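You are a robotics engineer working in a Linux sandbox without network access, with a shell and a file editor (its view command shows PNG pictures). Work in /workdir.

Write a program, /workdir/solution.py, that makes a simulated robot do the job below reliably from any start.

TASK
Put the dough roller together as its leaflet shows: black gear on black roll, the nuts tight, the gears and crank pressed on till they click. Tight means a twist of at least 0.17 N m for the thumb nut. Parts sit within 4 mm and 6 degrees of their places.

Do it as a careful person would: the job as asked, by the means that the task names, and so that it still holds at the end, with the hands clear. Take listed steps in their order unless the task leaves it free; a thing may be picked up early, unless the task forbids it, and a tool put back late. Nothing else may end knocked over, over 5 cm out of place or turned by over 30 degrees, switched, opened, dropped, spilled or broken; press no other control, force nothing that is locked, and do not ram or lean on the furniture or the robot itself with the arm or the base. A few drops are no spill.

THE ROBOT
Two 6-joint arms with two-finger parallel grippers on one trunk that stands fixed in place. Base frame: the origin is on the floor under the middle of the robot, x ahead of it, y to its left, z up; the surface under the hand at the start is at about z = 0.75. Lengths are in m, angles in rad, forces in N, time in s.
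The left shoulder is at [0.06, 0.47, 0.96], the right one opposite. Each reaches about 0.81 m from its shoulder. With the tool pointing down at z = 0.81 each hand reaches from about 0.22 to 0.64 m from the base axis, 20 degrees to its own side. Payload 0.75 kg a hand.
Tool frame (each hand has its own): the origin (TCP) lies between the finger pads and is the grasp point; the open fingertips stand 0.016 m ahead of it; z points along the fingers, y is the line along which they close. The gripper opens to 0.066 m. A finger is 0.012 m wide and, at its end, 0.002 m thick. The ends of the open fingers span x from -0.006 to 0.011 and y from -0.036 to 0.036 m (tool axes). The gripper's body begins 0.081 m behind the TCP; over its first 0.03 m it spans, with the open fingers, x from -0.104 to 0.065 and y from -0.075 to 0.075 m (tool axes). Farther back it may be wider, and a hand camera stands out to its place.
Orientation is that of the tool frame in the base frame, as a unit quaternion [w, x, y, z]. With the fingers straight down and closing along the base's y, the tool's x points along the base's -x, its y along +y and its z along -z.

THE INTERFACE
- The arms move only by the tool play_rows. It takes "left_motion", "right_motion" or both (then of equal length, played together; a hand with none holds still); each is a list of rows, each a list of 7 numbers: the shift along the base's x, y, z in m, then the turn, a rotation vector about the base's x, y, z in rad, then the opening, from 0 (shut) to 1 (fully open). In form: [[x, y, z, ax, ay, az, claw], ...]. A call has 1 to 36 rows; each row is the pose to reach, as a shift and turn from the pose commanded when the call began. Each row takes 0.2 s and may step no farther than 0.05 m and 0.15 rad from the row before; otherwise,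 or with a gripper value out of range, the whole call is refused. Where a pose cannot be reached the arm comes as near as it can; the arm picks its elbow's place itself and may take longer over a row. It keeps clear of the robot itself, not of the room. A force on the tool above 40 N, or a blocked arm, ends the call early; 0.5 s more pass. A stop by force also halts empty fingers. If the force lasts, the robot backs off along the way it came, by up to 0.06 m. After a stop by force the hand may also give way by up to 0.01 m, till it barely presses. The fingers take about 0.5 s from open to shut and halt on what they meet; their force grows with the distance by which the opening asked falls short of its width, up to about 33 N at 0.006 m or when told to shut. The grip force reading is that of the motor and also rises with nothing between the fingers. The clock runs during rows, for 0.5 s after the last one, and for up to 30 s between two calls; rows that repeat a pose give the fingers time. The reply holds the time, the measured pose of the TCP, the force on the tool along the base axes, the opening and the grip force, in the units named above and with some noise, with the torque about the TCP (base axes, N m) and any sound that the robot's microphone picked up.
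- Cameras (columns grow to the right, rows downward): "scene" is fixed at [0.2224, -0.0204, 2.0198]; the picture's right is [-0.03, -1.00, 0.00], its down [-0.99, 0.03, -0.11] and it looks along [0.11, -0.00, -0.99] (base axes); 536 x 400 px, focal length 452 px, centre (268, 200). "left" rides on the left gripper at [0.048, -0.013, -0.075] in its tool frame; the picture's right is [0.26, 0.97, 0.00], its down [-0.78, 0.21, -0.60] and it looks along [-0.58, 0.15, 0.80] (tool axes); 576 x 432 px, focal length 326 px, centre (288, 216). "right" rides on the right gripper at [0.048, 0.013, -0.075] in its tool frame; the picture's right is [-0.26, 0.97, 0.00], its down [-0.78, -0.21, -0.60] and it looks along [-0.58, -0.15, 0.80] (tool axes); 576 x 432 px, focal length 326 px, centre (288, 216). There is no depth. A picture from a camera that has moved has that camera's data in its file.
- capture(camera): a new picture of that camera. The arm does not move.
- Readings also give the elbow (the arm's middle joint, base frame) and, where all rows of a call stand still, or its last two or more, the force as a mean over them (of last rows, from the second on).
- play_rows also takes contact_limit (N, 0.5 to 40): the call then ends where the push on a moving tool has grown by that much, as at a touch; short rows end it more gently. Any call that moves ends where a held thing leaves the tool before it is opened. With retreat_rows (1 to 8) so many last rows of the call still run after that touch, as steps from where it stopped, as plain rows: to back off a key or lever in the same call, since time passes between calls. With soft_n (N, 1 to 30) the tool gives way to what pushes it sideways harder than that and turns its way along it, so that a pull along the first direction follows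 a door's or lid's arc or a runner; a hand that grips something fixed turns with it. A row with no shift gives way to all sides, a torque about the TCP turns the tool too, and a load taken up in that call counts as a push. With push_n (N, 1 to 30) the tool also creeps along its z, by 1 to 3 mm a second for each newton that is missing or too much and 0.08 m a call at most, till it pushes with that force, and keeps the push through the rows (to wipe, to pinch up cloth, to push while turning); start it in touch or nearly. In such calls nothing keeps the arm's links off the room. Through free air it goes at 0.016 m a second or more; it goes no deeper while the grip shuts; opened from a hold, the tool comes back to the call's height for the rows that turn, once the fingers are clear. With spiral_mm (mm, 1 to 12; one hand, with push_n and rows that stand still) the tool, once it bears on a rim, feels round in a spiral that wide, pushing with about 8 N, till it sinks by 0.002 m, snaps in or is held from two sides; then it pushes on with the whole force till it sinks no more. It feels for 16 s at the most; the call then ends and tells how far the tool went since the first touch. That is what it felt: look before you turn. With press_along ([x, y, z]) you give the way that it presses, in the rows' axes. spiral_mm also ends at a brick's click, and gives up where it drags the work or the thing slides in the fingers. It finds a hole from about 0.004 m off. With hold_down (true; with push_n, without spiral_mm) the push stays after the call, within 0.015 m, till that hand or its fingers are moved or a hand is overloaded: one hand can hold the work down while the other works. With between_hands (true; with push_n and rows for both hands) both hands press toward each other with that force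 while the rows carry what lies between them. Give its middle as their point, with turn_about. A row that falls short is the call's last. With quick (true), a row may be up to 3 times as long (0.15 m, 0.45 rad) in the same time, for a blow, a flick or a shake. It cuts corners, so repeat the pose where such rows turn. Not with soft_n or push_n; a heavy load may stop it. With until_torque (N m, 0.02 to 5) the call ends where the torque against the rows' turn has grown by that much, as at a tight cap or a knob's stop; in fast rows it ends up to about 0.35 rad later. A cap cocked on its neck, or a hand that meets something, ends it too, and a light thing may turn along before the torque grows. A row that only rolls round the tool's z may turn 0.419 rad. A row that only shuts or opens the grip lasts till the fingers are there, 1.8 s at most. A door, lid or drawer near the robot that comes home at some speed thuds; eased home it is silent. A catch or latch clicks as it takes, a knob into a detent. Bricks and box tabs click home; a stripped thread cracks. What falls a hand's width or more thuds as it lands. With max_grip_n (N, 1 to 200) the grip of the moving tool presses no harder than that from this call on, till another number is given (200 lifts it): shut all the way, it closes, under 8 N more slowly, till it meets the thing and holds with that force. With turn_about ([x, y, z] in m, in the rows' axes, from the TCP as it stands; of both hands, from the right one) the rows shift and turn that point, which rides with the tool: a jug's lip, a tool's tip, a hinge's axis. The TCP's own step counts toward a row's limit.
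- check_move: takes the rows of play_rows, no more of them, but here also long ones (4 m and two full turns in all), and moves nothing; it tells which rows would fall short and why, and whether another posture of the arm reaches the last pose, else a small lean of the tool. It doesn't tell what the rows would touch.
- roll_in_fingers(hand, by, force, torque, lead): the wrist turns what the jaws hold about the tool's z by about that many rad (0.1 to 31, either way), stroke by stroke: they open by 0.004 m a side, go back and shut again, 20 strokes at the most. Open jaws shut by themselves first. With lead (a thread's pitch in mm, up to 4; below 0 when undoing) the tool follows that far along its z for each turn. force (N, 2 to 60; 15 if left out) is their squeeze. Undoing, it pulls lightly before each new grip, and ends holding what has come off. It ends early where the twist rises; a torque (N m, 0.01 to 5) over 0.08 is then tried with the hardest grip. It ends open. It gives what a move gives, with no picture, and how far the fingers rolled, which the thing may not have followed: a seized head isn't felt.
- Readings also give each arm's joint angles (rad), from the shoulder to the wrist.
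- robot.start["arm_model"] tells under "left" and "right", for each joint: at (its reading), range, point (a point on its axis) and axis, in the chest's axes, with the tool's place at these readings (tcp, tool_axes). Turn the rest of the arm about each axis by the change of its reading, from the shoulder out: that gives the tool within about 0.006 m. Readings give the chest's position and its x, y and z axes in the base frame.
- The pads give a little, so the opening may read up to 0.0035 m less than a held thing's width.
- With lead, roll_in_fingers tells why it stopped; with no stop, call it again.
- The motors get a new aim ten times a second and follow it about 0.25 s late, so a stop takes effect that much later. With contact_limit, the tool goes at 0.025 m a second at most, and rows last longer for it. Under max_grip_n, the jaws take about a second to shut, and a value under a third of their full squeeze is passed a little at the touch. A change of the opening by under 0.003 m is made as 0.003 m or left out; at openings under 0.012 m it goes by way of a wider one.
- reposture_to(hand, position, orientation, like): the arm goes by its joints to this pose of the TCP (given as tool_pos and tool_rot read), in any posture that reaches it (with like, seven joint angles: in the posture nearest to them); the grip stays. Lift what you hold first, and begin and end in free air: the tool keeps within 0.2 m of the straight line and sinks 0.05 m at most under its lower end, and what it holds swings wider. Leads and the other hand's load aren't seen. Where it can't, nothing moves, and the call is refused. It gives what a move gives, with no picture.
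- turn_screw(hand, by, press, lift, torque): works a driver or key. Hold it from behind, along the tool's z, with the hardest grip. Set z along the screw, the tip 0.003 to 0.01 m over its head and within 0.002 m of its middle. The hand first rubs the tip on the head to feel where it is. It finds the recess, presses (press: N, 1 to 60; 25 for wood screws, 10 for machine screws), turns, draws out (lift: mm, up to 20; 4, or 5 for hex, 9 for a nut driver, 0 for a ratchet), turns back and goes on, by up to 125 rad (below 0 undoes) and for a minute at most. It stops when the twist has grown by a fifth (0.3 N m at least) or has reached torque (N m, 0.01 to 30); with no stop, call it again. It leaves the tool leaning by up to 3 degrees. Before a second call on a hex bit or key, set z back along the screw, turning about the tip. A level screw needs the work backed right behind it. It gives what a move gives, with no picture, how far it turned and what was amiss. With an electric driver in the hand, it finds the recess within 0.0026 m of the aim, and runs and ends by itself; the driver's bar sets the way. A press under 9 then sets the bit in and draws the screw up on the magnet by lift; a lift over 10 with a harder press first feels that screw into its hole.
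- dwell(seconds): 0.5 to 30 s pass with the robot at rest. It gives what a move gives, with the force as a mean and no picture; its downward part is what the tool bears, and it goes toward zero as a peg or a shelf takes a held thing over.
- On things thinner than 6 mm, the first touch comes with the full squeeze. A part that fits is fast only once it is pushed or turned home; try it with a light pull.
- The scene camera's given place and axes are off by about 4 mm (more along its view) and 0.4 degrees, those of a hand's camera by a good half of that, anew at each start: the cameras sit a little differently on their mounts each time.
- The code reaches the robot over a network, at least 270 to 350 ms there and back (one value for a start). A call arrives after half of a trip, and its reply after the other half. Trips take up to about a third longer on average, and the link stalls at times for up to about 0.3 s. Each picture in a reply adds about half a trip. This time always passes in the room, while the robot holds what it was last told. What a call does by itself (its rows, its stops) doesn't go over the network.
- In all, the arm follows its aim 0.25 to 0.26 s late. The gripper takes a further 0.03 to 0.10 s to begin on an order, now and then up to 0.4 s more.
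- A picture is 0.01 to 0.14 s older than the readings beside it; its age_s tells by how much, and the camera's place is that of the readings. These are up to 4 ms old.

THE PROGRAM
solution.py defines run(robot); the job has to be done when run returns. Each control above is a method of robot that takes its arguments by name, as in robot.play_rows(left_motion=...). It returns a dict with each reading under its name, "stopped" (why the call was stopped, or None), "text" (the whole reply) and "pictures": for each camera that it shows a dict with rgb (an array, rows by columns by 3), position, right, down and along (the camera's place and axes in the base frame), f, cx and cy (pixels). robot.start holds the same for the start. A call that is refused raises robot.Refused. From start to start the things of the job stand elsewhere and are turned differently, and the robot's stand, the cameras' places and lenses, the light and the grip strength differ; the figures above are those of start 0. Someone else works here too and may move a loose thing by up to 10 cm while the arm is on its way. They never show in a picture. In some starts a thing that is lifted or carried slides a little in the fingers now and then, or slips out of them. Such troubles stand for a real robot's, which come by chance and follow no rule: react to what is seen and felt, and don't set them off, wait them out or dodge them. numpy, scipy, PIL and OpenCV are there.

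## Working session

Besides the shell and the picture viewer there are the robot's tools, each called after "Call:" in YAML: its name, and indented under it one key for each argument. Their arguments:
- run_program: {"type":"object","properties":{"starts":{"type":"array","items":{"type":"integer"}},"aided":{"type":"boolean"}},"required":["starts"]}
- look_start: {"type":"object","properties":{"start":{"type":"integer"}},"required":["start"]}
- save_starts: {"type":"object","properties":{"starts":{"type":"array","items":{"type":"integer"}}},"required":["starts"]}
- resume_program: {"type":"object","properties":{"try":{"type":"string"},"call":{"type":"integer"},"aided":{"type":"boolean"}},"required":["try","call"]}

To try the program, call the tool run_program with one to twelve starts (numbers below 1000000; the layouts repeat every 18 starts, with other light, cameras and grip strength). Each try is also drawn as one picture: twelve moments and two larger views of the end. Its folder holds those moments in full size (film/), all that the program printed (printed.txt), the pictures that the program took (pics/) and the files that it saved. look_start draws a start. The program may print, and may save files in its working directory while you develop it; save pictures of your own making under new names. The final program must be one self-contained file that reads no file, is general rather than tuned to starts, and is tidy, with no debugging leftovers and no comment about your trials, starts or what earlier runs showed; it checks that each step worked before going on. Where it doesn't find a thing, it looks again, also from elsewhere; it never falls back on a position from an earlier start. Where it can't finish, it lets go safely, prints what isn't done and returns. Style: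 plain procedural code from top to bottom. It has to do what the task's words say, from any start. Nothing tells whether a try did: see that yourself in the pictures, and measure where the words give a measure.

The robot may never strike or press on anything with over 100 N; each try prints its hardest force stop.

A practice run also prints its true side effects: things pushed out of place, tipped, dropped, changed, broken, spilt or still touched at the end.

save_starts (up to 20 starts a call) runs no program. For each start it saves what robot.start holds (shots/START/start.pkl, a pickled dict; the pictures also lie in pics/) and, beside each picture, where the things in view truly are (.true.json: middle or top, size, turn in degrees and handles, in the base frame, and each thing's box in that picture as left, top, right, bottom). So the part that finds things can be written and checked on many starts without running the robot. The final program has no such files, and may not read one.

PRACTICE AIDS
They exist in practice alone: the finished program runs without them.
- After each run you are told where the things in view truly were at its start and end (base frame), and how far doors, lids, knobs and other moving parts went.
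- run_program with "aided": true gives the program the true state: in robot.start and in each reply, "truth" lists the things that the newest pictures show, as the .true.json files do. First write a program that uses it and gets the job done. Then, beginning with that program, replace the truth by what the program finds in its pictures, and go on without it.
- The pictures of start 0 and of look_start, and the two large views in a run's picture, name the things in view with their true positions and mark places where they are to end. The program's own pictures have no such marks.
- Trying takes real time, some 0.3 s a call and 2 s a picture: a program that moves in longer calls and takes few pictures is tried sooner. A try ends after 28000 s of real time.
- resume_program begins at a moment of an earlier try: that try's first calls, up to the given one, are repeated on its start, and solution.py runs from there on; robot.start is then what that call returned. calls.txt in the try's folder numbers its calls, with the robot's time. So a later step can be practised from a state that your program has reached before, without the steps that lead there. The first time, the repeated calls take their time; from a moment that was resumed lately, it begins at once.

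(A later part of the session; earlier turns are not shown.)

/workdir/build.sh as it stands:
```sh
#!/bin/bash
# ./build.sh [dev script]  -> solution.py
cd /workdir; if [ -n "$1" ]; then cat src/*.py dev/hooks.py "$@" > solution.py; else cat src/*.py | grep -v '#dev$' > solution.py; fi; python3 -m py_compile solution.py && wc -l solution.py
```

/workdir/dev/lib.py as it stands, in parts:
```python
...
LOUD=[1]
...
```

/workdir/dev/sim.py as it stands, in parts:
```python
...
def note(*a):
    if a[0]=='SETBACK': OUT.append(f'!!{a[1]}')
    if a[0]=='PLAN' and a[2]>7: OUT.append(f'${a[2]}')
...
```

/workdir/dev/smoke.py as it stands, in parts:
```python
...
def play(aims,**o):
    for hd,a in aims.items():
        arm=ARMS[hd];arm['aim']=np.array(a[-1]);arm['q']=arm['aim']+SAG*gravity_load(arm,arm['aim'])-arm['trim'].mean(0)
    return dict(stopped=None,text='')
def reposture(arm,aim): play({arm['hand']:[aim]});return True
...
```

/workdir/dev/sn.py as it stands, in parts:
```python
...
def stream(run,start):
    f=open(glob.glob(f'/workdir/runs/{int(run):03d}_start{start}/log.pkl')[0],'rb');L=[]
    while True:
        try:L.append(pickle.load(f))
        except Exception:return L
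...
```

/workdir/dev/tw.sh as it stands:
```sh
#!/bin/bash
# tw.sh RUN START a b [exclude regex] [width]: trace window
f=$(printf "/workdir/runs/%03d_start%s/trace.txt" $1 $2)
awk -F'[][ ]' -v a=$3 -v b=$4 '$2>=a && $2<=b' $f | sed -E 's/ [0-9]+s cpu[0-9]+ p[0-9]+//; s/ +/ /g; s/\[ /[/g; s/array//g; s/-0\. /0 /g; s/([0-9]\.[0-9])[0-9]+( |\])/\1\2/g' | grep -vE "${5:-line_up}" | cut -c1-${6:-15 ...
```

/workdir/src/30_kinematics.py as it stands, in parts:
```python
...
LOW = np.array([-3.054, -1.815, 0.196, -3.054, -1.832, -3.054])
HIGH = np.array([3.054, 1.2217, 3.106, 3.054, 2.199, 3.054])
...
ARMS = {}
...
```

```bash
cd /workdir && for n in bar guard block nut; do echo "== $n"; for s in runs/026_start*; do echo -n "${s:14}: "; grep -E "entry $n " $s/trace.txt | sed -E 's/.*entry [a-z ]+ ([0-9]) (\S+) seen \((\S+) (\S+) (\S+)\).*/\1:\2\/\5/' | tr '\n' ' '; echo; done; done
```

```text
== bar
20: 0:0.2/0.3 0:29.2/29.7 1:18.8/18.0 2:-0.7/-1.8 
21: 0:1.8/1.4 0:-0.3/-0.2 
23: 0:-1.1/0.2 0:0.8/0.9 
25: 0:0.2/0.4 0:0.5/-0.0 
26: 0:1.8/2.1 0:-0.3/0.7 
27: 0:0.1/-0.0 0:0.1/0.3 
29: 0:0.8/0.7 0:-0.2/0.4 
30: 0:22.2/22.3 1:0.3/0.8 0:2.3/2.0 
31: 0:0.6/2.3 0:1.1/0.7 
33: 0:1.0/1.5 0:-0.8/-2.0 
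34: 0:0.2/2.7 0:0.7/0.4 
36: 0:1.1/3.2 1:0.7/2.4 0:23.4/23.4 1:53.6/54.3 2:0.4/0.0 
== guard
20: 0:25.3/26.2 1:-1.7/-1.9 
21: 0:-1.2/-2.2 
23: 
25: 0:0.3/0.2 
26: 0:2.3/0.7 
27: 
29: 0:0.2/-0.1 
30: 
31: 0:-0.5/-0.4 
33: 0:2.4/6.9 1:26.7/24.4 2:0.1/-0.1 
34: 0:0.1/-0.3 
36: 0:25.4/20.4 1:-8.3/-4.9 0:1.4/1.3 
== block
20: 0:0.2/-0.3 0:-0.2/-0.2 
21: 0:-0.3/-0.6 0:-0.2/-0.7 
23: 0:0.4/-0.5 0:1.9/-0.3 
25: 0:1.5/-0.2 0:0.7/0.5 
26: 0:3.0/0.0 0:-0.3/-0.2 
27: 0:0.6/0.3 0:-1.7/0.1 
29: 0:-0.2/0.3 0:-0.2/-0.5 
30: 0:-0.2/-0.4 0:1.9/-0.1 
31: 0:1.7/-0.2 0:1.7/1.4 
33: 0:3.1/0.5 0:1.8/-0.1 
34: 0:-0.1/0.5 0:-0.5/-0.6 
36: 0:0.6/-0.6 0:2.3/0.3 
== nut
20: 0:11.4/11.2 1:6.0/5.9 0:7.4/7.6 0:8.3/8.2 0:5.7/6.9 
21: 0:6.9/6.6 0:7.5/7.5 0:4.1/4.2 0:6.1/6.0 
23: 0:4.5/4.4 0:7.3/8.6 0:8.5/10.8 1:7.5/13.1 2:2.1/6.8 
25: 0:6.6/6.7 0:7.3/7.1 0:12.2/14.6 1:4.7/7.2 0:5.8/6.3 
26: 0:5.6/6.0 0:5.0/4.9 0:5.0/3.2 0:5.4/5.8 
27: 0:5.5/3.9 0:6.4/6.1 0:4.9/4.9 0:6.4/6.5 
29: 0:10.7/10.8 1:7.3/7.5 0:3.4/5.0 0:5.4/3.6 0:13.6/13.1 1:51.1/50.4 2:48.8/49.2 3:34.6/33.8 4:19.5/19.0 5:23.8/25.9 6:26.5/26.0 0:4.9/5.4 
30: 0:5.1/4.6 0:6.7/6.8 0:7.4/7.2 0:5.1/5.0 
31: 0:8.9/10.6 1:14.2/13.1 2:15.8/15.2 3:6.3/7.4 0:13.0/13.2 1:6.8/7.5 0:6.6/7.3 0:8.0/6.8 
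33: 0:4.6/4.8 0:5.4/4.6 0:5.9/5.6 0:6.1/6.0 
34: 0:7.8/7.9 0:7.0/7.1 0:14.1/13.9 1:5.4/5.6 0:6.0/5.8 
36: 0:5.6/5.8 0:5.2/6.8 0:5.3/5.1 0:7.3/6.3 
```

```bash
cd /workdir && grep -n "entry nut" runs/026_start29/trace.txt | cut -c1-60; dev/tw.sh 26 29 860 1000 "frame|  otherwise" 230 | head -60
```

```text
230:[540 1232s cpu102 p146]   entry nut 0 10.7 seen (-0.3 3.
246:[565 1279s cpu105 p153]   entry nut 1 7.3 seen (-1.5 -0.
281:[636 1432s cpu110 p163]   entry nut 0 3.4 seen (-0.7 -1.
320:[729 1618s cpu115 p173]   entry nut 0 5.4 seen (-1.5 1.4
400:[874 1897s cpu123 p191]   entry nut 0 13.6 seen (-2.1 1.
419:[921 1987s cpu126 p199]   entry nut 1 51.1 seen (-2.7 0.
438:[983 2130s cpu129 p207]   entry nut 2 48.8 seen (-3.2 0.
451:[1014 2190s cpu130 p211]   entry nut 3 34.6 seen (0.1 2.
461:[1047 2254s cpu131 p214]   entry nut 4 19.5 seen (-4.0 2
477:[1080 2328s cpu134 p221]   entry nut 5 23.8 seen (-3.6 0
487:[1107 2381s cpu135 p224]   entry nut 6 26.5 seen (0.5 -0
505:[1142 2462s cpu138 p232]   entry nut 0 4.9 seen (-0.3 -0
[873] feel (-1.2 1.6 16.4) R(-0.2 4.6 19.5) (-1.2 2.9 18.4) R(1.2 6.0 17.8) (-0.9 1.8 12.9) (-1.5 1.2 12.6) R(-1.0 4.3 14.9) (-1.8 2.9 16.2) R(0.6 6.6 15.1) (-1.3 2.1 13.3) (-2.1 2.2 13.7) R(-0.3 7.2 17.6) (-1.2 1.8 15.4) (-1.3 0.
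[874] held 0.4 0.4 [76] 11 [0.4 -0.1 -0.0 -0.0 0.0 0 ] [0.5 -0.1 0.2 -0.1 0.7 -0.0] 22.8
[874] entry nut 0 13.6 seen (-2.1 1.8 13.1) of 9.0
[876] held 0.4 0.4 [76] 11 [0.4 -0.1 0.1 0 0. 0 ] [0.6 -0.1 0.3 -0.0 0.8 -0.0] 22.6
[883] held 0.4 0.4 [75] 1 [0.4 -0.1 -0.1 0 0. 0 ] [0.7 -0.1 0.0 0.0 1.0 0.0] 22.6
[883] second look 0.5 0.5 [68 95] [0.5 0.6] [-0.3 0.2 0. 0.9 1.0 -0.0] [-1.2 1.5 0.7 4.7 3.1 -0.0] at [448. 78. 888.] up [-0.0 -0.0 1. ] err [4. -2. -1.] tilt 1
[884] held 0.4 0.4 [75] 1 [0.4 -0.1 -0.1 0 0 0 ] [0.6 -0.1 -0.1 -0.0 0.4 -0.0] 22.6
[893] line_up 7 6.86
[894] held 0.4 0.4 [75] 1 [0.4 -0.1 0.1 -0.0 0.0 0 ] [0.4 -0.1 0.4 -0.2 0.6 -0.1] 22.4
[903] line_up 7 4.11
[904] held 0.4 0.4 [75] 1 [0.4 -0.1 0.0 -0.0 0.0 0 ] [0.5 -0.1 0.2 -0.1 0.7 -0.0] 22.4
[913] line_up 7 2.67
[920] feel (-2.9 0.8 36.1) R(-3.4 2.2 38.9) (-2.6 1.6 39.1) R(-3.3 4.5 47.5) (-3.7 1.2 49.3) R(-3.5 4.4 52.1) (-3.1 1.0 51.0)
[921] held 0.5 0.5 [75] 1 [0.4 -0.0 0. 0 0. 0 ] [0.6 -0.0 0.1 -0.1 0.8 -0.0] 22.4
[921] entry nut 1 51.1 seen (-2.7 0.5 50.4) of 9.0
[923] held 0.5 0.4 [75] 1 [0.4 -0.1 -0.1 0 0 0 ] [0.4 -0.0 0.3 -0.2 0.6 -0.1] 22.4
[931] held 0.4 0.4 [75] 1 [0.4 -0.1 0.0 0 0.0 0 ] [0.6 -0.1 0.2 -0.1 0.8 -0.0] 22.3
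[931] second look 0.4 0.4 [92 84] [0.5 0.6 ] [0.0 0.5 1.4 0.2 -0.0 -0.0] [0.4 0.3 1.1 0.1 -0.2 -0.0] at [450. 81. 895.] up [-0.0 -0.0 1. ] err [4. -2. 0.] tilt 4
[932] held 0.4 0.4 [75] 1 [0.4 -0.1 0.0 -0.0 0.0 0 ] [0.5 -0.0 0.2 -0.1 0.6 -0.1] 22.3
[941] line_up 7 3.94
[942] held 0.4 0.4 [75] 1 [0.4 -0.1 0 0 0. 0 ] [0.6 -0.1 0.1 -0.0 0.7 -0.0] 22.3
[950] line_up 7 0.6
[951] held 0.4 0.4 [75] 1 [0.4 -0.2 0.2 -0.0 0.0 -0.0] [0.3 -0.1 0.4 -0.5 0.6 -0.2] 22.3
[960] line_up 7 3.9
[982] feel (-0.1 0.2 18.9) (-1.8 1.1 20.2) R(-2.0 3.7 24.0) (-0.5 -0.1 20.8) (-1.8 0.9 18.9) (-2.4 0.5 17.1) (-1.7 1.0 17.0) R(-2.5 4.0 21.0) (-2.0 0.6 18.3) (-2.9 2.0 22.1) R(-3.0 5.7 24.3) (-2.9 0.4 22.6) (-0.1 1.3 18.9) (-0.2 1
[983] held 0.5 0.5 [75] 1 [0.4 -0.0 -0.2 0 0 0 ] [0.8 -0.0 -0.1 0.0 0.8 0.0] 22.3
[983] entry nut 2 48.8 seen (-3.2 0.2 49.2) of 9.0
[985] held 0.5 0.5 [75] 1 [0.5 -0.1 -0.3 0 -0.0 0 ] [0.6 -0.0 -0.8 0.0 -0.5 0.0] 22.3
[994] line_up 7 2.79
[995] held 0.4 0.4 [75] 11 [0.3 -0.1 0.0 -0.0 0. 0 ] [1.8 -0.0 1.0 -0.3 5.9 -0.2 ] 22.3
[996] line_up 0 0.4
[997] held 0.4 0.4 [75] 11 [0.3 -0.2 0.1 -0.0 0. -0.0] [1.9 -0.1 1.1 -0.5 6.3 -0.2] 22.3
```

```bash
cd /workdir && dev/tw.sh 26 29 800 872 "frame|  otherwise" 200 | head -30; cat dev/w12.py; cat dev/hooks.py | head -80; sed -n 884,895p runs/026_start29/calls.txt | cut -c1-250
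```

```text
[800] twist 0.0 -2.33
[801] twist 0.0 -2.391
[805] stroke 27.5 False [-68.3 -44.6 129.2] F [-1.2, -0.2, 0.0] T [-0.01, 0.07, 0.0] w 0.0 g 14.0
[807] twist 0.0 -2.15
[808] twist 0.0 -2.213
[809] twist 0.0 -2.269
[810] twist 0.0 -2.328
[811] twist 0.0 -2.388
[816] stroke 32.3 False [-68.2 -45.2 126.6] F [1.1, -0.8, 0.1] T [-0.21, 0.01, 0.0] w 0.0 g 13.9
[818] twist 0.0 -2.152
[819] twist 0.0 -2.215
[820] twist 0.0 -2.269
[821] twist 0.0 -2.33
[822] twist 0.0 -2.391
[826] play_rows stopped in row 11 (left hand): the torque grew by the amount asked; the commanded pose is now the measured one stopped in row 11 (left hand): the torque grew by the amount asked; the c
[826] stroke 35.9 True [-67.9 -44.0 127.5] F [-1.0, 1.1, 0.0] T [-0.01, -0.01, -0.0] w 0.0 g 10.1
[829] twist 0.3 -0.96
[835] seat 0.3 0.5 [150 142] [-0.2 0.2 -0.2 0.2 0.1 0 ] truth (([0.7, -0.4, -0.5]), 0, None)
[835] STEP nut done
[840] inspect nut 0.6 at [455. -532. 761.] up [0. 0.0 1. ] err [-5. -2. 3.] tilt 0
[840] PLAN nut 3.1 right [0. 0. 11.] [-0.5 -0.0 -0.8] [0.4 0.2 -0.8] [-70.1 44.1]
[842] sight 0.6 110 [1.4 0.3 1.4 ]
[844] sight 0.6 120 [1.3 0.3 1.5]
[847] line_up 3 0.81
[849] at grasp [-0.8 -0.0 0.5] 
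[850] grip 22.8 of 24.0
[852] held 0.4 0.4 [76] 11 [0.4 -0.0 -0.2 0 0. 0 ] [1.6 0.2 -2.4 0.0 0.0 0.0] 22.8
[854] held 0.4 0.4 [75] 11 [0.4 -0.0 -0.2 0 0. 0 ] [0.3 -0.1 0.0 0 0.1 0 ] 22.8
[857] line_up 2 0.25
[858] held 0.4 0.4 [76] 11 [0.4 -0.1 0.0 -0.0 0.0 0 ] [0.3 -0.1 0.2 -0.3 0.2 -0.1] 22.8
exec(open('dev/lib.py').read());LOUD[0]=0
def at(run,s,c): 
    L=[l for l in stream(run,s) if 'state' in l and l.get('call',1e9)<=c];p=[l for l in L if 'pic' in l]
    S={}
    for h in ('left','right'):
        l=[l for l in p if l['cam']==h][2];v=view_at(l);S[h]=dict(v,image=None)
    enter_state(L[-1] if c<1e8 else stream(run,s)[-1])
    for h in S: ARMS[h]['sample view']=S[h]
def why(arm,thing):
    points=marks_of(thing);spot=points.mean(0);radius=norm(points-spot).max()
    a=viewpoints(arm,spot,(0.11+0.8*radius,0.16+1.6*radius),(32,82),-1,1600)
    c=clearance(arm,a,OPEN,obstacles()[::4]) if len(a) else np.zeros(0)
    ok=a[c>0.016]
    print(thing['shape']['name'],arm['hand'],spot,'reachable',len(a),'clear',len(ok),'routes',[route(arm,q,OPEN) is not None for q in ok[:3]],'own clearance',clearance(arm,arm['q'],OPEN,obstacles())*1000)
if __name__=='__main__':
  for s,name in ((0,'nut'),(8,'nut'),(6,'crank')):
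    at(19,s,1e9);t=min([t for t in things_named(name) if t['state']=='loose'],key=lambda t:norm(middle_of(t)-(0.28,0,0.76)))
    print(s,[a['q'] for a in ARMS.values()])
    for arm in ARMS.values(): why(arm,t)
  for s,c in ((4,199),(4,780),(5,454),(6,201),(6,879)):
    at(19,s,c);arm=[a for a in ARMS.values() if a['held']][0];why(other_arm(arm),arm['held'])


# ======== dev hooks
import pickle, time, traceback, sys
np.set_printoptions(precision=2, suppress=True, linewidth=170)
LOGF = open('log.pkl', 'wb'); TR = open('trace.txt', 'w', buffering=1); NOW = dict(clock=0, calls=0, pics=0, read=None, truth=None)
def note(*a): print(f"[{NOW['calls']} {NOW['clock']:.0f}s cpu{time.process_time():.0f} p{NOW['pics']}]", *a, file=TR)
def keep(**d): pickle.dump(d, LOGF); LOGF.flush()
def state():
    return dict(arms={h: {k: v for k, v in a.items() if k not in ('held', 'sample view')} for h, a in ARMS.items()}, scene=SCENE_CALIBRATION.copy(), table=dict(TABLE), casts=dict(CASTS),
                things=[dict({k: v for k, v in t.items() if k not in ('shape', 'views', 'taken from')}, name=t['shape']['name']) for t in THINGS], held={h: [t is a['held'] for t in THINGS] for h, a in ARMS.items()},
                steps=[next((k for k, t in enumerate(THINGS) if t is step['thing']), None) for step in STEPS], done=[step['done'] for step in STEPS])
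class Spy:
    def __init__(s, r): s.r = r; s.Refused = r.Refused; s.start = r.start; NOW['read'] = r.start
    def __getattr__(s, name):
        def f(**kw):
            NOW['calls'] += 1
            try: r = getattr(s.r, name)(**kw)
            except s.Refused as e: NOW['calls'] -= 1; note('REFUSED', name, e, kw.get('like'), ARMS[kw['hand']]['q'] if 'hand' in kw else ''); raise
            if r.get('truth'): NOW['truth'] = r['truth']
            if name == 'capture':
                p = dict(r['pictures'][kw['camera']]); p['rgb'] = cv2.imencode('.png', p['rgb'])[1]
                keep(cam=kw['camera'], pic=p, read={k: v for k, v in NOW['read'].items() if k not in ('pictures', 'arm_model', 'truth')}, truth=r.get('truth'), state=state(), call=NOW['calls'], where=[f.name for f in traceback.extract_stack()[-7:-1]])
                NOW['pics'] += 1
            else:
                NOW['read'] = r; NOW['clock'] = r['clock']
                extra = [l for l in r['text'].split('\n') if not l.startswith(('left_', 'right_', 'clock', 'chest', 'left joints allow', 'right joints allow', 'stops so far')) and l.strip()]
                if r['stopped'] or extra or name not in ('play_rows', 'reposture_to'): note(name, r['stopped'], ' | '.join(extra)[:400])
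                NOW['extra'] = extra
            return r
        return f
def begin(robot):
    LINK['robot'] = r = Spy(robot)
    if 'BLOB' in globals():
        import base64, zlib
        s = pickle.loads(zlib.decompress(base64.b64decode(BLOB))); NOW['calls'] = s['call']; s = s['state']
        start = r.dwell(seconds=0.5); set_up_arms(dict(start, pictures={h: r.capture(camera=h)['pictures'][h] for h in ('left', 'right')}))
        SCENE_CALIBRATION[:] = s['scene']; TABLE.update(s['table']); CASTS.update(s['casts'])
        for t in s['things']: THINGS.append(dict(t, shape=KINDS[t['name']], views=[]))
        for h, a in ARMS.items():
            a.update(s['arms'][h]); a['aim'] = None
            a['held'] = next((t for t, k in zip(THINGS, s['held'][h]) if k), None)
        take_readings(start)
        for h, a in ARMS.items():
            w = a['width']; a['width'] = OPEN; a['sample view'] = dict(look(h), image=None); a['width'] = w
        for step, k in zip(STEPS, s.get('steps', [])): step['thing'] = None if k is None else THINGS[k]
        for step, k in zip(STEPS, s.get('done', [])): step['done'] = k
    else: set_up_arms(robot.start)
def run(robot):
    begin(robot)
    try: experiment(robot)
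    except BaseException: note(traceback.format_exc()); print('EXC', traceback.format_exc().split('\n')[-2][:150])
    keep(cam='state', state=state())
NAMES={'frame':'roller frame','tray':'flour catcher','guard':'finger guard','chute':'feed chute','block':'bearing block','bar':'clamp bar','cover':'gear cover','nut':'thumb nut','white gear':'white roll gear','black gear':'black roll gear','drive roll':'drive roll','idler roll':'idler roll','crank':'crank'}
TRUTH = {}; SNAPS = []
def truth_of(name, c):
    tt = [t for t in (NOW['truth'] or []) if NAMES[name] in t['name']]
    return min(tt, key=lambda t: norm(c - t['centre'])) if tt else None
def truth_error(shape, T):
    c = apply(T, shape['middle']); t = truth_of(shape['name'], c)
    return f"at {np.round(c * 1000)} up {T[2, :3]}" + (f" err {np.round((c - t['centre']) * 1000)} tilt {t.get('tilt')}" if t else '')
def truth_seat(step):
    f = truth_of('frame', np.zeros(3)); c = apply(frame_pose() @ step['T'], KINDS[step['name']]['middle']); t = truth_of(step['name'], c)
    if not (f and t): return None
    F = pose(np.array(f['centre']) * (1, 1, 0) + 0.75 * EZ, frame_pose()[:3, :3])
    return np.round((apply(inv(F), t['centre']) - apply(step['T'], KINDS[step['name']]['middle'])) * 1000, 1), t.get('tilt'), t.get('turn')
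def snap(tag, views, shape, seen, others=()):
    for view, T in zip(views, seen):
        im = (255 * (np.clip((view['image'] / 15.) ** 2 - 8, 0, 255) / 255) ** 0.8).astype(np.uint8)
        idx = edges_in_view(view, shape, T, others)[0]
        keep(cam='snap', tag=tag + ' ' + shape['name'], call=NOW['calls'], jpg=cv2.imencode('.jpg', im, [cv2.IMWRITE_JPEG_QUALITY, 88])[1], uv=project(view, apply(T, shape['edge'][idx]))[0].astype(np.float32))
def pic(tag, hand):
    v = look(hand); im = (255 * (np.clip((v['image'] / 15.) ** 2 - 8, 0, 255) / 255) ** 0.8).astype(np.uint8)
    keep(cam='snap', tag=tag, call=NOW['calls'], jpg=cv2.imencode('.jpg', im, [cv2.IMWRITE_JPEG_QUALITY, 88])[1], uv=np.zeros((0, 2))); return v
def in_frame(arm): return apply(inv(frame_pose()), tool_of(arm)[:3, 3]) * 1000
def felt(arm): r = NOW['read']; h = arm['hand']; return f"F {r[h + '_contact_force']} T {r[h + '_torque']} w {r[h + '_gripper_width']} g {r[h + '_grasp_force']}"
def truths(name): return [(np.round(np.array(t['centre']) * 1000, 1), {k: v for k, v in t.items() if k not in ('centre', 'name', 'size', 'box', 'boxes', 'top')}) for t in NOW['truth'] or [] if NAMES[name] in t['name']]
FORCE_SECOND = []
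def where(arm, T, way):
    P = tool_of(arm) @ arm['held']['in hand']; d = difference(inv(frame_pose()) @ P, inv(frame_pose()) @ T) * 1000
884 1917.6 s capture
885 1920.0 s play_rows
886 1921.7 s play_rows
887 1923.3 s play_rows
888 1925.0 s play_rows
889 1926.7 s play_rows
890 1928.3 s play_rows
891 1930.0 s play_rows
892 1931.7 s play_rows
893 1933.3 s play_rows
894 1933.7 s capture
895 1936.0 s play_rows
```

```bash
cd /workdir && cat > dev/a7.py <<'E'
exec(open('dev/lib.py').read());LOUD[0]=0
run,s,a,b=map(int,sys.argv[1:5])
for l in stream(run,s):
    if 'pic' in l and a<=l['call']<=b:
        r=l['read'];A=l['state']['arms']
        h=[h for h in A if any(l['state']['held'][h])] or [l['cam']]
        h=h[0]
        if h=='scene': continue
        print(l['call'],l['cam'],h,'q',np.round(A[h]['q'],3),'j',r[h+'_joint angles'][2],'aim-q',None if A[h]['aim'] is None else np.round((A[h]['aim']-A[h]['q'])*1000),'trim',np.round(A[h]['trim']*1000).tolist(),'F',r[h+'_contact_force'])
print(LOW,HIGH)
E
python3 dev/a7.py 26 29 850 1150 | cut -c1-260; cat src/30_kinematics.py | head -90
```

```text
852 right right q [-0.09  0.74  1.36 -0.12  1.54 -0.16] j 0.0 aim-q [ -3. -28.  -6.  -2.   6.  -2.] trim [[-6.0, -1.0, 1.0, -0.0, 4.0, -4.0], [-1.0, 2.0, -3.0, -0.0, 2.0, -0.0]] F [4.7, -1.6, -0.8]
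854 right right q [ 1.06  0.96  0.63 -0.35  1.09 -2.57] j 0.0 aim-q [ -0. -35.  28. -10. -23.  14.] trim [[-4.0, -1.0, 0.0, -0.0, 3.0, -3.0], [-0.0, 2.0, -2.0, -0.0, 1.0, -0.0]] F [0.2, 0.9, -0.1]
858 right right q [ 1.06  0.96  0.69 -0.35  1.04 -2.56] j 0.0 aim-q [ -1. -28. -14.  -6.   3.   4.] trim [[-4.0, -1.0, 0.0, -3.0, -2.0, -1.0], [0.0, 3.0, -3.0, -1.0, 3.0, 2.0]] F [-1.3, -3.8, -0.9]
874 right right q [ 1.06  0.96  0.7  -0.36  1.01 -2.54] j 0.0 aim-q [ -1. -31.  10.  -6.  -6.   3.] trim [[-4.0, -1.0, 0.0, -3.0, -2.0, -1.0], [0.0, 3.0, -3.0, -1.0, 3.0, 2.0]] F [-0.5, 0.3, 0.5]
876 right right q [ 1.06  0.96  0.68 -0.36  1.03 -2.55] j 0.0 aim-q [ -2. -33.   3.  -5. -10.   9.] trim [[-4.0, -2.0, 3.0, -3.0, -2.0, 2.0], [0.0, 3.0, -3.0, -1.0, 1.0, 2.0]] F [2.7, 6.0, 0.7]
879 left right q [ 1.06  0.95  0.68 -0.36  1.06 -2.56] j 0.0 aim-q [  0. -29.  10.  -9. -13.   9.] trim [[-4.0, -1.0, 3.0, -4.0, -2.0, 2.0], [1.0, 3.0, -1.0, -1.0, -2.0, 4.0]] F [-1.6, -3.4, -0.4]
881 left right q [ 1.07  0.95  0.67 -0.36  1.06 -2.56] j 0.0 aim-q [ -0. -29.  11.  -9. -15.   9.] trim [[-4.0, -1.0, 3.0, -4.0, -2.0, 2.0], [1.0, 3.0, -1.0, -1.0, -2.0, 4.0]] F [-0.7, -3.2, -0.2]
883 right right q [ 1.07  0.95  0.67 -0.36  1.06 -2.56] j 0.0 aim-q [ -0. -28.  12.  -9. -16.   9.] trim [[-4.0, -1.0, 3.0, -4.0, -2.0, 2.0], [1.0, 3.0, -1.0, -1.0, -2.0, 4.0]] F [-0.5, -1.2, -0.1]
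884 right right q [ 1.07  0.95  0.67 -0.36  1.06 -2.56] j 0.0 aim-q [ -0. -28.  12.  -9. -16.   9.] trim [[-4.0, -1.0, 3.0, -4.0, -2.0, 2.0], [1.0, 3.0, -1.0, -1.0, -2.0, 4.0]] F [-0.5, -1.2, -0.1]
894 right right q [ 1.06  1.12  0.36 -0.31  1.26 -2.63] j 0.0 aim-q [  2. -74.  59. -11. -33.  21.] trim [[-2.0, -1.0, 5.0, -5.0, -2.0, 11.0], [2.0, -13.0, 15.0, -7.0, -20.0, 12.0]] F [1.7, 3.3, -0.3]
904 right right q [ 1.06  1.03  0.54 -0.32  1.15 -2.59] j 0.0 aim-q [  1. -53.  37.  -8. -25.  12.] trim [[-1.0, -10.0, 5.0, -6.0, -4.0, 9.0], [2.0, -13.0, 20.0, -4.0, -20.0, 11.0]] F [-2.1, -3.7, -2.1]
921 right right q [ 1.07  0.99  0.51 -0.33  1.19 -2.6 ] j 0.0 aim-q [  1. -50.  21.  -8. -12.  13.] trim [[-0.0, -13.0, 5.0, -6.0, -6.0, 12.0], [3.0, -16.0, 20.0, -5.0, -20.0, 12.0]] F [0.9, 1.9, 0.5]
923 right right q [ 1.06  1.    0.49 -0.33  1.2  -2.6 ] j 0.0 aim-q [  2. -52.   2.  -7.  -3.   9.] trim [[-0.0, -13.0, 4.0, -6.0, -6.0, 11.0], [3.0, -18.0, 20.0, -5.0, -18.0, 12.0]] F [4.1, 8.7, 0.3]
926 left right q [ 1.06  0.99  0.58 -0.34  1.12 -2.57] j 0.0 aim-q [  2. -43.  35. -11. -22.   8.] trim [[-0.0, -11.0, 4.0, -7.0, -8.0, 11.0], [3.0, -18.0, 20.0, -5.0, -18.0, 11.0]] F [-1.2, -2.7, -0.5]
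929 left right q [ 1.06  0.99  0.58 -0.34  1.12 -2.57] j 0.0 aim-q [  2. -44.  37. -11. -23.   9.] trim [[-0.0, -11.0, 4.0, -7.0, -8.0, 11.0], [3.0, -18.0, 20.0, -5.0, -18.0, 11.0]] F [-1.6, -1.1, -0.5]
931 right right q [ 1.06  0.99  0.58 -0.34  1.12 -2.57] j 0.0 aim-q [  2. -44.  38. -11. -24.   9.] trim [[-0.0, -11.0, 4.0, -7.0, -8.0, 11.0], [3.0, -18.0, 20.0, -5.0, -18.0, 11.0]] F [0.0, -0.6, -1.1]
932 right right q [ 1.06  0.99  0.58 -0.34  1.12 -2.57] j 0.0 aim-q [  2. -44.  38. -11. -24.   9.] trim [[-0.0, -11.0, 4.0, -7.0, -8.0, 11.0], [3.0, -18.0, 20.0, -5.0, -18.0, 11.0]] F [0.0, -0.6, -1.1]
942 right right q [ 1.06  1.01  0.55 -0.33  1.14 -2.59] j 0.0 aim-q [  1. -36.  38. -14. -25.  19.] trim [[1.0, -11.0, 4.0, -5.0, -10.0, 10.0], [2.0, -10.0, 20.0, -5.0, -20.0, 10.0]] F [-0.8, -2.5, -0.3]
951 right right q [ 1.06  0.98  0.63 -0.33  1.09 -2.57] j 0.0 aim-q [  1. -38.   8.  -7. -15.   6.] trim [[-0.0, -10.0, 4.0, -6.0, -4.0, 5.0], [2.0, -8.0, 19.0, -5.0, -11.0, 9.0]] F [0.0, 0.2, -0.2]
983 right right q [ 1.07  0.99  0.54 -0.33  1.17 -2.6 ] j 0.0 aim-q [ -1. -46.  29.  -7. -19.  15.] trim [[-1.0, -10.0, 4.0, -6.0, -7.0, 8.0], [3.0, -16.0, 20.0, -5.0, -19.0, 7.0]] F [-2.9, -5.5, -1.3]
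985 right right q [ 1.07  1.    0.49 -0.33  1.2  -2.61] j 0.0 aim-q [  1. -59.  32. -12. -22.  16.] trim [[-1.0, -10.0, 7.0, -6.0, -7.0, 10.0], [3.0, -18.0, 20.0, -7.0, -20.0, 7.0]] F [3.9, 6.9, -0.3]
995 right right q [ 1.06  1.03  0.52 -0.33  1.17 -2.6 ] j 0.0 aim-q [  1. -45.  27.  -7. -17.  11.] trim [[-0.0, -10.0, 7.0, -6.0, -7.0, 12.0], [2.0, -17.0, 20.0, -7.0, -20.0, 10.0]] F [-1.5, -2.1, -1.2]
997 right right q [ 1.06  0.99  0.64 -0.34  1.09 -2.57] j 0.0 aim-q [  1. -49.  14. -10. -23.   9.] trim [[-0.0, -11.0, 7.0, -6.0, -9.0, 12.0], [2.0, -17.0, 20.0, -7.0, -20.0, 10.0]] F [-0.8, -1.9, -2.2]
1014 right right q [ 1.06  0.97  0.61 -0.34  1.11 -2.57] j 0.0 aim-q [  0. -40.  13.  -2. -12.   4.] trim [[1.0, -11.0, 7.0, -5.0, -9.0, 12.0], [2.0, -17.0, 20.0, -8.0, -20.0, 10.0]] F [-0.2, -0.8, -1.1]
1016 right right q [ 1.06  0.97  0.57 -0.34  1.13 -2.58] j 0.0 aim-q [  1. -46.  36.  -8. -18.  10.] trim [[1.0, -11.0, 9.0, -5.0, -9.0, 12.0], [2.0, -17.0, 20.0, -8.0, -20.0, 10.0]] F [2.6, 3.7, 1.2]
1026 right right q [ 1.07  1.02  0.56 -0.34  1.12 -2.58] j 0.0 aim-q [  0. -43.  15.  -6. -11.  10.] trim [[-0.0, -11.0, 9.0, -5.0, -9.0, 7.0], [1.0, -10.0, 17.0, -3.0, -12.0, 9.0]] F [2.2, 4.8, 0.8]
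1047 right right q [ 1.06  1.    0.61 -0.33  1.09 -2.58] j 0.0 aim-q [ -1. -44.  23.  -5. -23.   9.] trim [[-2.0, -10.0, 9.0, -5.0, -8.0, 9.0], [0.0, -10.0, 20.0, -2.0, -19.0, 7.0]] F [-0.6, -2.1, -0.4]
1049 right right q [ 1.06  0.99  0.6  -0.33  1.1  -2.58] j 0.0 aim-q [ -1. -33.   4.  -5. -10.   6.] trim [[-2.0, -9.0, 8.0, -5.0, -8.0, 9.0], [0.0, -10.0, 20.0, -2.0, -18.0, 7.0]] F [-2.2, -3.8, -0.9]
1052 left right q [ 1.07  0.99  0.61 -0.34  1.1  -2.57] j 0.0 aim-q [  0. -38.   9.  -7. -10.   8.] trim [[-2.0, -9.0, 8.0, -6.0, -8.0, 9.0], [1.0, -9.0, 20.0, -2.0, -16.0, 7.0]] F [-1.9, -1.1, -1.2]
1054 left right q [ 1.07  0.99  0.61 -0.34  1.11 -2.57] j 0.0 aim-q [  0. -38.  11.  -7. -11.   8.] trim [[-2.0, -9.0, 8.0, -6.0, -8.0, 9.0], [1.0, -9.0, 20.0, -2.0, -16.0, 7.0]] F [-1.0, -0.9, -0.6]
1056 right right q [ 1.07  0.99  0.6  -0.34  1.11 -2.57] j 0.0 aim-q [ -0. -37.  12.  -7. -12.   8.] trim [[-2.0, -9.0, 8.0, -6.0, -8.0, 9.0], [1.0, -9.0, 20.0, -2.0, -16.0, 7.0]] F [-0.3, -0.1, -0.6]
1057 right right q [ 1.07  0.99  0.6  -0.34  1.11 -2.57] j 0.0 aim-q [ -0. -37.  12.  -7. -12.   8.] trim [[-2.0, -9.0, 8.0, -6.0, -8.0, 9.0], [1.0, -9.0, 20.0, -2.0, -16.0, 7.0]] F [-0.3, -0.1, -0.6]
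1060 right right q [ 1.07  0.99  0.63 -0.34  1.09 -2.57] j 0.0 aim-q [ -0. -39.   3.  -7. -11.   7.] trim [[-2.0, -10.0, 8.0, -6.0, -10.0, 8.0], [1.0, -9.0, 19.0, -3.0, -15.0, 8.0]] F [3.1, 5.4, -0.6]
1080 right right q [ 1.07  1.    0.57 -0.34  1.13 -2.57] j 0.0 aim-q [  0. -41.  25.  -5. -20.   7.] trim [[-2.0, -10.0, 8.0, -7.0, -8.0, 8.0], [2.0, -8.0, 19.0, -4.0, -13.0, 10.0]] F [-3.4, -4.0, -0.2]
1082 right right q [ 1.07  1.    0.53 -0.33  1.16 -2.58] j 0.0 aim-q [  1. -41.  33. -12. -20.  14.] trim [[-2.0, -10.0, 11.0, -7.0, -8.0, 10.0], [2.0, -8.0, 19.0, -5.0, -15.0, 10.0]] F [1.2, 2.4, 0.3]
1092 right right q [ 1.07  0.98  0.64 -0.35  1.1  -2.56] j 0.0 aim-q [ -1. -41.   8.  -2. -13.   7.] trim [[-2.0, -11.0, 11.0, -5.0, -7.0, 8.0], [2.0, -8.0, 18.0, -3.0, -13.0, 9.0]] F [-0.6, -2.0, -0.4]
1107 right right q [ 1.06  0.97  0.64 -0.34  1.09 -2.57] j 0.0 aim-q [  1. -44.  29.  -8. -23.  14.] trim [[-2.0, -11.0, 11.0, -4.0, -7.0, 8.0], [2.0, -9.0, 20.0, -1.0, -14.0, 9.0]] F [-2.2, -3.5, -1.3]
1110 right right q [-0.08  0.9   1.07 -0.11  1.64 -0.14] j 0.0 aim-q [ -7. -21.  -5.  -1.  -1.  -3.] trim [[-1.0, -8.0, 9.0, -3.0, -5.0, 6.0], [1.0, -6.0, 14.0, -2.0, -9.0, 6.0]] F [-3.8, 0.2, -0.1]
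1117 right right q [-0.04  1.06  0.8  -0.19  1.79 -0.91] j 0.0 aim-q [ -2. -38.  20.  -0.  -9.   3.] trim [[-1.0, -6.0, 7.0, -2.0, -3.0, 3.0], [0.0, -3.0, 10.0, -1.0, -6.0, 4.0]] F [3.1, 0.8, 0.3]
1119 right right q [ 0.07  1.04  0.83 -0.34  1.79  0.68] j 0.0 aim-q [ -3. -34.  -1.  -1.   1.  -0.] trim [[-1.0, -4.0, 5.0, -1.0, -2.0, 2.0], [0.0, -2.0, 7.0, -1.0, -4.0, 3.0]] F [6.6, 1.1, -1.5]
1121 right right q [-0.1   1.07  0.73 -0.06  1.84 -0.06] j 0.0 aim-q [ -5. -33.   5.   1.  -2.  -0.] trim [[-0.0, -3.0, 3.0, -1.0, -1.0, 1.0], [0.0, -1.0, 5.0, -1.0, -3.0, 2.0]] F [4.7, -0.4, -1.1]
1123 right right q [-0.1   1.04  0.86 -0.06  1.74 -0.06] j 0.0 aim-q [ -4. -28.  -4.  -0.   3.   1.] trim [[-1.0, -2.0, 3.0, -1.0, -0.0, 1.0], [0.0, -1.0, 4.0, -0.0, -3.0, 2.0]] F [-1.1, 0.9, -0.7]
1130 right right q [-0.1   0.95  0.96 -0.06  1.74 -0.05] j 0.0 aim-q [ -3. -33.   4.  -2.  -2.  -0.] trim [[-1.0, -7.0, 5.0, -2.0, 0.0, 1.0], [0.0, 1.0, 7.0, -0.0, -3.0, 2.0]] F [4.4, -0.1, -0.4]
1133 right right q [ 1.07  0.98  0.66 -0.35  1.07 -2.56] j 0.0 aim-q [ -1. -57.   9. -10. -10.   9.] trim [[-1.0, -5.0, 3.0, -2.0, 0.0, 1.0], [0.0, 1.0, 5.0, -0.0, -2.0, 2.0]] F [4.5, 7.5, -0.5]
1142 right right q [ 1.07  0.96  0.74 -0.37  1.   -2.54] j 0.0 aim-q [ -1. -26.  -5.  -3.  -7.   8.] trim [[-1.0, -5.0, 3.0, -2.0, 0.0, 1.0], [0.0, 1.0, 5.0, -0.0, -2.0, 1.0]] F [-1.7, -1.0, 0.0]
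1146 right right q [ 1.09  0.83  0.85 -0.37  1.02 -2.52] j 0.0 aim-q [  1. -34.   3.  -3.  -6.   2.] trim [[-1.0, -6.0, 3.0, -2.0, 0.0, 1.0], [1.0, 1.0, 7.0, -0.0, -3.0, 1.0]] F [-1.6, -4.8, -2.7]
1148 right right q [ 1.01  0.87  0.78 -0.15  1.05 -1.26] j 0.0 aim-q [  1. -33.   3.  -1.  -8.   1.] trim [[-1.0, -4.0, 2.0, -1.0, 0.0, 1.0], [0.0, 0.0, 5.0, -0.0, -2.0, 1.0]] F [2.9, 3.6, 1.2]
1150 right right q [ 1.02  0.89  0.74 -0.18  1.08  0.07] j 0.0 aim-q [ -1. -19. -19.   0.   7.   2.] trim [[-0.0, -3.0, 2.0, -1.0, 0.0, 0.0], [0.0, 0.0, 3.0, -0.0, -2.0, 1.0]] F [0.0, 0.3, -1.0]
[-3.05 -1.81  0.2  -3.05 -1.83 -3.05] [3.05 1.22 3.11 3.05 2.2  3.05]


# ---------------------------------------------------------------- the arms' geometry

LOW = np.array([-3.054, -1.815, 0.196, -3.054, -1.832, -3.054])
HIGH = np.array([3.054, 1.2217, 3.106, 3.054, 2.199, 3.054])
LINKS = np.array([[0, 0, 0], [0.0595, 0, 0.3], [0, 0, 0.2], [0, 0, 0.1], [0, 0, 0.1048], [0, 0, 0.095]])
# Spread of what is calibrated: joint offsets, bending under load, play in the gears, and the tool's seat.
CALIBRATION_SPREAD = np.r_[[0.03] * 6, 0.003, 0.003, 0.005, 0.02, 0.02, 0.02, [0.005] * 6, [0.0007] * 3, [0.004] * 3]
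ARMS = {}


def turns(axis, angles):
    """Turns about one of the coordinate axes, for an array of angles."""
    R = np.zeros(np.shape(angles) + (3, 3))
    i, j = (axis + 1) % 3, (axis + 2) % 3
    R[..., axis, axis] = 1
    R[..., i, i] = R[..., j, j] = np.cos(angles)
    R[..., j, i] = np.sin(angles)
    R[..., i, j] = -R[..., j, i]
    return R


def poses(p, R):
    T = np.zeros(np.broadcast_shapes(np.shape(p)[:-1], np.shape(R)[:-2]) + (4, 4))
    T[..., :3, :3], T[..., :3, 3], T[..., 3, 3] = R, p, 1
    return T


def chain(arm, q):
    """The flange pose and the joints' places and axes, for joint angles of any array shape."""
    p, R, places, axes = np.zeros(q.shape[:-1] + (3,)) + arm['shoulder'], np.eye(3), [], []
    for j, axis in enumerate((2, 1, 1, 2, 1, 2)):
        sign = arm['side'] if axis == 2 else 1
        R = R @ turns(axis, sign * q[..., j])
        places.append(p)
        axes.append(sign * R[..., axis])
        p = p + R @ LINKS[j]
    return poses(p, R), np.stack(places, -2), np.stack(axes, -2)


def gravity_load(arm, q):
    """The torque that the arm's weight puts on each joint."""
    T, P, A = chain(arm, q)
    masses = ((0.8, 0.35 * P[..., 1, :] + 0.65 * P[..., 2, :]), (0.3, P[..., 2:4, :].mean(-2)), (0.4, P[..., 3:5, :].mean(-2)),
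              (0.1, P[..., 4:6, :].mean(-2)), (0.6, T[..., :3, :] @ (-0.01, 0, -0.11, 1)))
    load = np.zeros(q.shape)
    for last, (mass, centre) in enumerate(masses, 1):
        load += (np.arange(6) <= last) * np.sum(A * np.cross(centre[..., None, :] - P, -9.81 * mass * EZ), -1)
    return load


def joint_error(arm, q):
    """True joint angles less their readings."""
    x, load = arm['calibration'], gravity_load(arm, q)
    return x[:6] + x[6:12] * load + x[12:18] * np.tanh(load / 0.05)


def tool_seat(arm):
    return pose(arm['calibration'][18:21], turn(arm['calibration'][21:]))


def tool_pose(arm, q):
    """Where the tool truly is at these joint readings."""
    return chain(arm, q + joint_error(arm, q))[0] @ tool_seat(arm)


def postures(arm, tools):
    """Joint readings for tool poses, with the wrist bent either way: (n, 2, 6); NaN where out of reach."""
    T = np.reshape(tools, (-1, 4, 4)) @ inv(tool_seat(arm))
    wrist = T[:, :3, 3] - 0.1998 * T[:, :3, 2] - arm['shoulder']
    upper, fore, kink = np.hypot(0.0595, 0.3), 0.3, np.arctan2(0.0595, 0.3)
    cosine = (norm(wrist) ** 2 - upper ** 2 - fore ** 2) / (2 * upper * fore)
    bend = np.arccos(np.clip(cosine, -1, 1))
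    yaw = np.arctan2(wrist[:, 1], wrist[:, 0])
    lift = np.arctan2(norm(wrist[:, :2]), wrist[:, 2]) - np.arctan2(fore * np.sin(bend), upper + fore * np.cos(bend)) - kink
    M = np.swapaxes(turns(2, yaw) @ turns(1, lift + bend + kink), 1, 2) @ T[:, :3, :3]
    s = arm['side']
    q = np.stack([np.c_[s * yaw, lift, bend + kink, s * np.arctan2(k * M[:, 1, 2], k * M[:, 0, 2]),
                        k * np.arccos(np.clip(M[:, 2, 2], -1, 1)), s * np.arctan2(k * M[:, 2, 1], -k * M[:, 2, 0])] for k in (1, -1)], 1)
    q = q - joint_error(arm, q - joint_error(arm, q))
    q[(cosine > 0.995)[:, None] | np.any((q < LOW + 0.05) | (q > HIGH - (0.05, 0.012, 0.05, 0.05, 0.05, 0.05)), -1)] = np.nan
    return q


def jacobian(arm, q, point):
    """How a point that rides on the tool shifts and turns with each joint."""
    _, P, A = chain(arm, q)
    return np.c_[np.cross(A, point - P), A].T
```

```bash
cd /workdir && grep -E "entry bar" runs/026_start36/trace.txt runs/026_start20/trace.txt | cut -c1-100; python3 dev/a7.py 26 36 590 660 | cut -c1-220 | grep -v "^[0-9]* left right"; dev/tw.sh 26 36 590 650 "frame|held" 250; python3 dev/a7.py 26 20 490 525 | cut -c1-220| grep -v "^[0-9]* left right"; dev/tw.sh 26 20 490 520 "frame|held" 250; cat dev/res.sh
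```

```text
runs/026_start36/trace.txt:[511 1213s cpu96 p128]   entry bar 0 1.1 seen (-0.4 1.5 3.2) of 3.0
runs/026_start36/trace.txt:[539 1274s cpu99 p134]   entry bar 1 0.7 seen (-0.6 1.3 2.4) of 3.0
runs/026_start36/trace.txt:[600 1406s cpu107 p146]   entry bar 0 23.4 seen (-3.4 0.6 23.4) of 3.0
runs/026_start36/trace.txt:[647 1504s cpu110 p154]   entry bar 1 53.6 seen (-3.0 1.7 54.3) of 3.0
runs/026_start36/trace.txt:[686 1593s cpu114 p161]   entry bar 2 0.4 seen (-0.7 0.2 0.0) of 3.0
runs/026_start20/trace.txt:[463 1057s cpu83 p116]   entry bar 0 0.2 seen (-0.9 1.5 0.3) of 3.0
runs/026_start20/trace.txt:[513 1154s cpu87 p126]   entry bar 0 29.2 seen (-2.2 1.4 29.7) of 3.0
runs/026_start20/trace.txt:[571 1263s cpu90 p135]   entry bar 1 18.8 seen (-2.7 0.2 18.0) of 3.0
runs/026_start20/trace.txt:[612 1349s cpu94 p142]   entry bar 2 -0.7 seen (-0.6 0.4 -1.8) of 3.0
600 right right q [ 1.22  1.05  0.59 -0.73  1.3  -1.71] j 0.0 aim-q [  1. -43.  19. -13. -11.   8.] trim [[0.0, -10.0, 0.0, -6.0, -19.0, 9.0], [0.0, -12.0, 20.0, -5.0, -6.0, 10.0]] F [2.2, 4.8, 0.2]
602 right right q [ 1.22  1.05  0.56 -0.72  1.31 -1.72] j 0.0 aim-q [  0. -44.  21. -12. -12.  12.] trim [[0.0, -11.0, 3.0, -6.0, -19.0, 10.0], [0.0, -12.0, 20.0, -5.0, -5.0, 10.0]] F [2.8, 5.5, -0.7]
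609 right right q [ 1.22  1.04  0.57 -0.73  1.32 -1.73] j 0.0 aim-q [  1. -41.  16. -11. -10.   9.] trim [[0.0, -11.0, 3.0, -6.0, -19.0, 10.0], [1.0, -12.0, 20.0, -5.0, -4.0, 10.0]] F [-0.3, -0.6, -0.3]
610 right right q [ 1.22  1.04  0.57 -0.73  1.32 -1.73] j 0.0 aim-q [  1. -41.  16. -11. -10.   9.] trim [[0.0, -11.0, 3.0, -6.0, -19.0, 10.0], [1.0, -12.0, 20.0, -5.0, -4.0, 10.0]] F [-0.3, -0.6, -0.3]
620 right right q [ 1.21  1.08  0.5  -0.71  1.35 -1.76] j 0.0 aim-q [  1. -50.  24. -11. -15.   7.] trim [[1.0, -16.0, 3.0, -6.0, -20.0, 13.0], [1.0, -20.0, 20.0, -6.0, -13.0, 11.0]] F [3.2, 6.3, -0.1]
629 right right q [ 1.21  1.06  0.57 -0.72  1.32 -1.73] j 0.0 aim-q [ -0. -45.  -6.  -9.  -7.  -1.] trim [[0.0, -17.0, 3.0, -6.0, -17.0, 11.0], [0.0, -14.0, 17.0, -5.0, -9.0, 8.0]] F [-0.3, -2.4, -2.8]
647 right right q [ 1.21  1.03  0.52 -0.71  1.35 -1.77] j 0.0 aim-q [  1. -49.  16.  -7. -12.  14.] trim [[1.0, -20.0, 3.0, -8.0, -17.0, 15.0], [0.0, -17.0, 20.0, -5.0, -15.0, 7.0]] F [-0.8, -4.7, -2.0]
649 right right q [ 1.21  1.04  0.47 -0.71  1.37 -1.79] j 0.0 aim-q [  1. -52.  37. -13. -21.  14.] trim [[1.0, -20.0, 5.0, -8.0, -17.0, 15.0], [0.0, -18.0, 20.0, -6.0, -16.0, 7.0]] F [0.9, 0.9, -0.2]
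656 right right q [ 1.22  1.03  0.59 -0.73  1.3  -1.72] j 0.0 aim-q [ -1. -44.  10.  -6.  -8.   6.] trim [[1.0, -20.0, 5.0, -7.0, -15.0, 15.0], [0.0, -17.0, 20.0, -6.0, -16.0, 7.0]] F [0.4, 2.3, -1.1]
657 right right q [ 1.22  1.03  0.59 -0.73  1.3  -1.72] j 0.0 aim-q [ -1. -44.  10.  -6.  -8.   6.] trim [[1.0, -20.0, 5.0, -7.0, -15.0, 15.0], [0.0, -17.0, 20.0, -6.0, -16.0, 7.0]] F [0.4, 2.3, -1.1]
[-3.05 -1.81  0.2  -3.05 -1.83 -3.05] [3.05 1.22 3.11 3.05 2.2  3.05]
[599] feel (-1.3 0.3 26.0) (-1.5 0.1 22.7) (-3.3 0.5 28.6) R(-5.7 2.2 34.8) (-2.0 2.2 35.7) R(-1.7 5.1 35.3) (-1.4 1.7 27.9) (-2.3 1.7 26.4) (-3.8 1.3 34.2) R(-3.5 4.0 30.9) (-0.6 0.3 23.6) (-3.1 0.7 25.7)
[600] entry bar 0 23.4 seen (-3.4 0.6 23.4) of 3.0
[609] second look 0.7 0.7 [271 178] [0.8 0.7] [1.4 -0.6 -4.3 0.2 -0.8 0.2 ] [1.4 -0.6 -4.4 0.2 -0.8 0.2] at [404. 82. 883.] up [0. 0.0 1. ] err [-5. -1. -4.] tilt 1
[619] line_up 7 3.85
[628] line_up 7 0.63
[637] line_up 7 1.78
[646] feel (-3.8 0.8 28.9) (-4.5 1.1 32.8) R(-6.6 2.0 35.5) (-3.0 1.9 38.5) R(-5.7 4.8 48.1) (-2.0 -0.3 43.2) (-4.8 0.9 51.4) R(-5.5 3.4 53.0) (-2.7 1.3 53.6)
[647] entry bar 1 53.6 seen (-3.0 1.7 54.3) of 3.0
496 right right q [ 1.22  1.04  0.63 -0.74  1.3  -1.68] j 0.0 aim-q [  0. -43.   7.  -7.  -9.   7.] trim [[-0.0, -17.0, 1.0, -3.0, -3.0, 2.0], [0.0, -4.0, 20.0, -1.0, -9.0, 11.0]] F [1.7, 4.5, -1.8]
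513 right right q [ 1.22  1.03  0.65 -0.74  1.28 -1.67] j 0.0 aim-q [  2. -45.  16.  -8. -13.  15.] trim [[0.0, -19.0, 1.0, -5.0, -11.0, 4.0], [1.0, -7.0, 20.0, -3.0, -11.0, 15.0]] F [-2.0, -5.6, -1.0]
515 right right q [ 1.22  1.03  0.62 -0.74  1.29 -1.67] j 0.0 aim-q [  0. -47.  24. -10. -11.   8.] trim [[0.0, -20.0, 3.0, -5.0, -11.0, 3.0], [1.0, -7.0, 20.0, -4.0, -11.0, 15.0]] F [1.9, 6.9, -0.4]
522 right right q [ 1.22  1.02  0.64 -0.74  1.29 -1.68] j 0.0 aim-q [  2. -41.  16.  -7. -11.  11.] trim [[0.0, -20.0, 3.0, -5.0, -11.0, 4.0], [1.0, -7.0, 19.0, -4.0, -8.0, 15.0]] F [-1.2, -4.0, -0.7]
523 right right q [ 1.22  1.02  0.64 -0.74  1.29 -1.68] j 0.0 aim-q [  2. -41.  16.  -7. -11.  11.] trim [[0.0, -20.0, 3.0, -5.0, -11.0, 4.0], [1.0, -7.0, 19.0, -4.0, -8.0, 15.0]] F [-1.2, -4.0, -0.7]
[-3.05 -1.81  0.2  -3.05 -1.83 -3.05] [3.05 1.22 3.11 3.05 2.2  3.05]
[495] line_up 6 0.42
[504] line_up 7 2.22
[512] feel (-0.7 0.7 25.8) (-1.3 1.2 26.0) R(-1.5 2.5 25.0) (-3.4 1.7 30.3) R(-3.8 4.3 30.3) (-1.6 0.4 30.7) R(-0.5 3.3 29.7) (-1.6 1.4 29.2)
[513] entry bar 0 29.2 seen (-2.2 1.4 29.7) of 3.0
#!/bin/bash
# res.sh RUN START CALL script... : build with the state saved at that call
cd /workdir; python3 - "$1" "$2" "$3" > /tmp/blob.py <<'P'
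import sys,pickle,zlib,base64;sys.path.insert(0,'dev');from sn import stream
L=[l for l in stream(*sys.argv[1:3]) if 'state' in l and l.get('call')==int(sys.argv[3])]
print('BLOB=%r'%base64.b64encode(zlib.compress(pickle.dumps(dict(call=L[-1]['call'],state=L[-1]['state'])))))
P
shift 3; ./build.sh /tmp/blob.py "$@"
```

```bash
cd /workdir && cat > dev/ik1.py <<'E'
def experiment(robot):
    arm=ARMS['right'];arm['claw']=1.0
    for q3 in (0.5,0.65,0.85):
        base=np.array([0.6,0.7+(0.65-q3)/2,q3,-0.3,1.2,-1.0])
        reposture(arm,base)
        def show(tag): note(q3,tag,np.round((arm['aim']-arm['q'])*1000) if arm['aim'] is not None else None,np.round(arm['q'],3))
        show('reposture')
        for d in (0.03,0.06,0.1,0.05,0,-0.03,-0.06,-0.1,0):
            a=base+d*np.array([0,-0.5,1,0,-0.5,0])
            play({'right':[a]*3});show(f'd {d} 3 rows')
            if d in (0.06,-0.06):
                play({'right':[a]*20});show(f'   20 more')
                reposture(arm,a);show('   reposture')
E
./build.sh dev/ik1.py && echo ok
```

```text
2949 solution.py
ok
```

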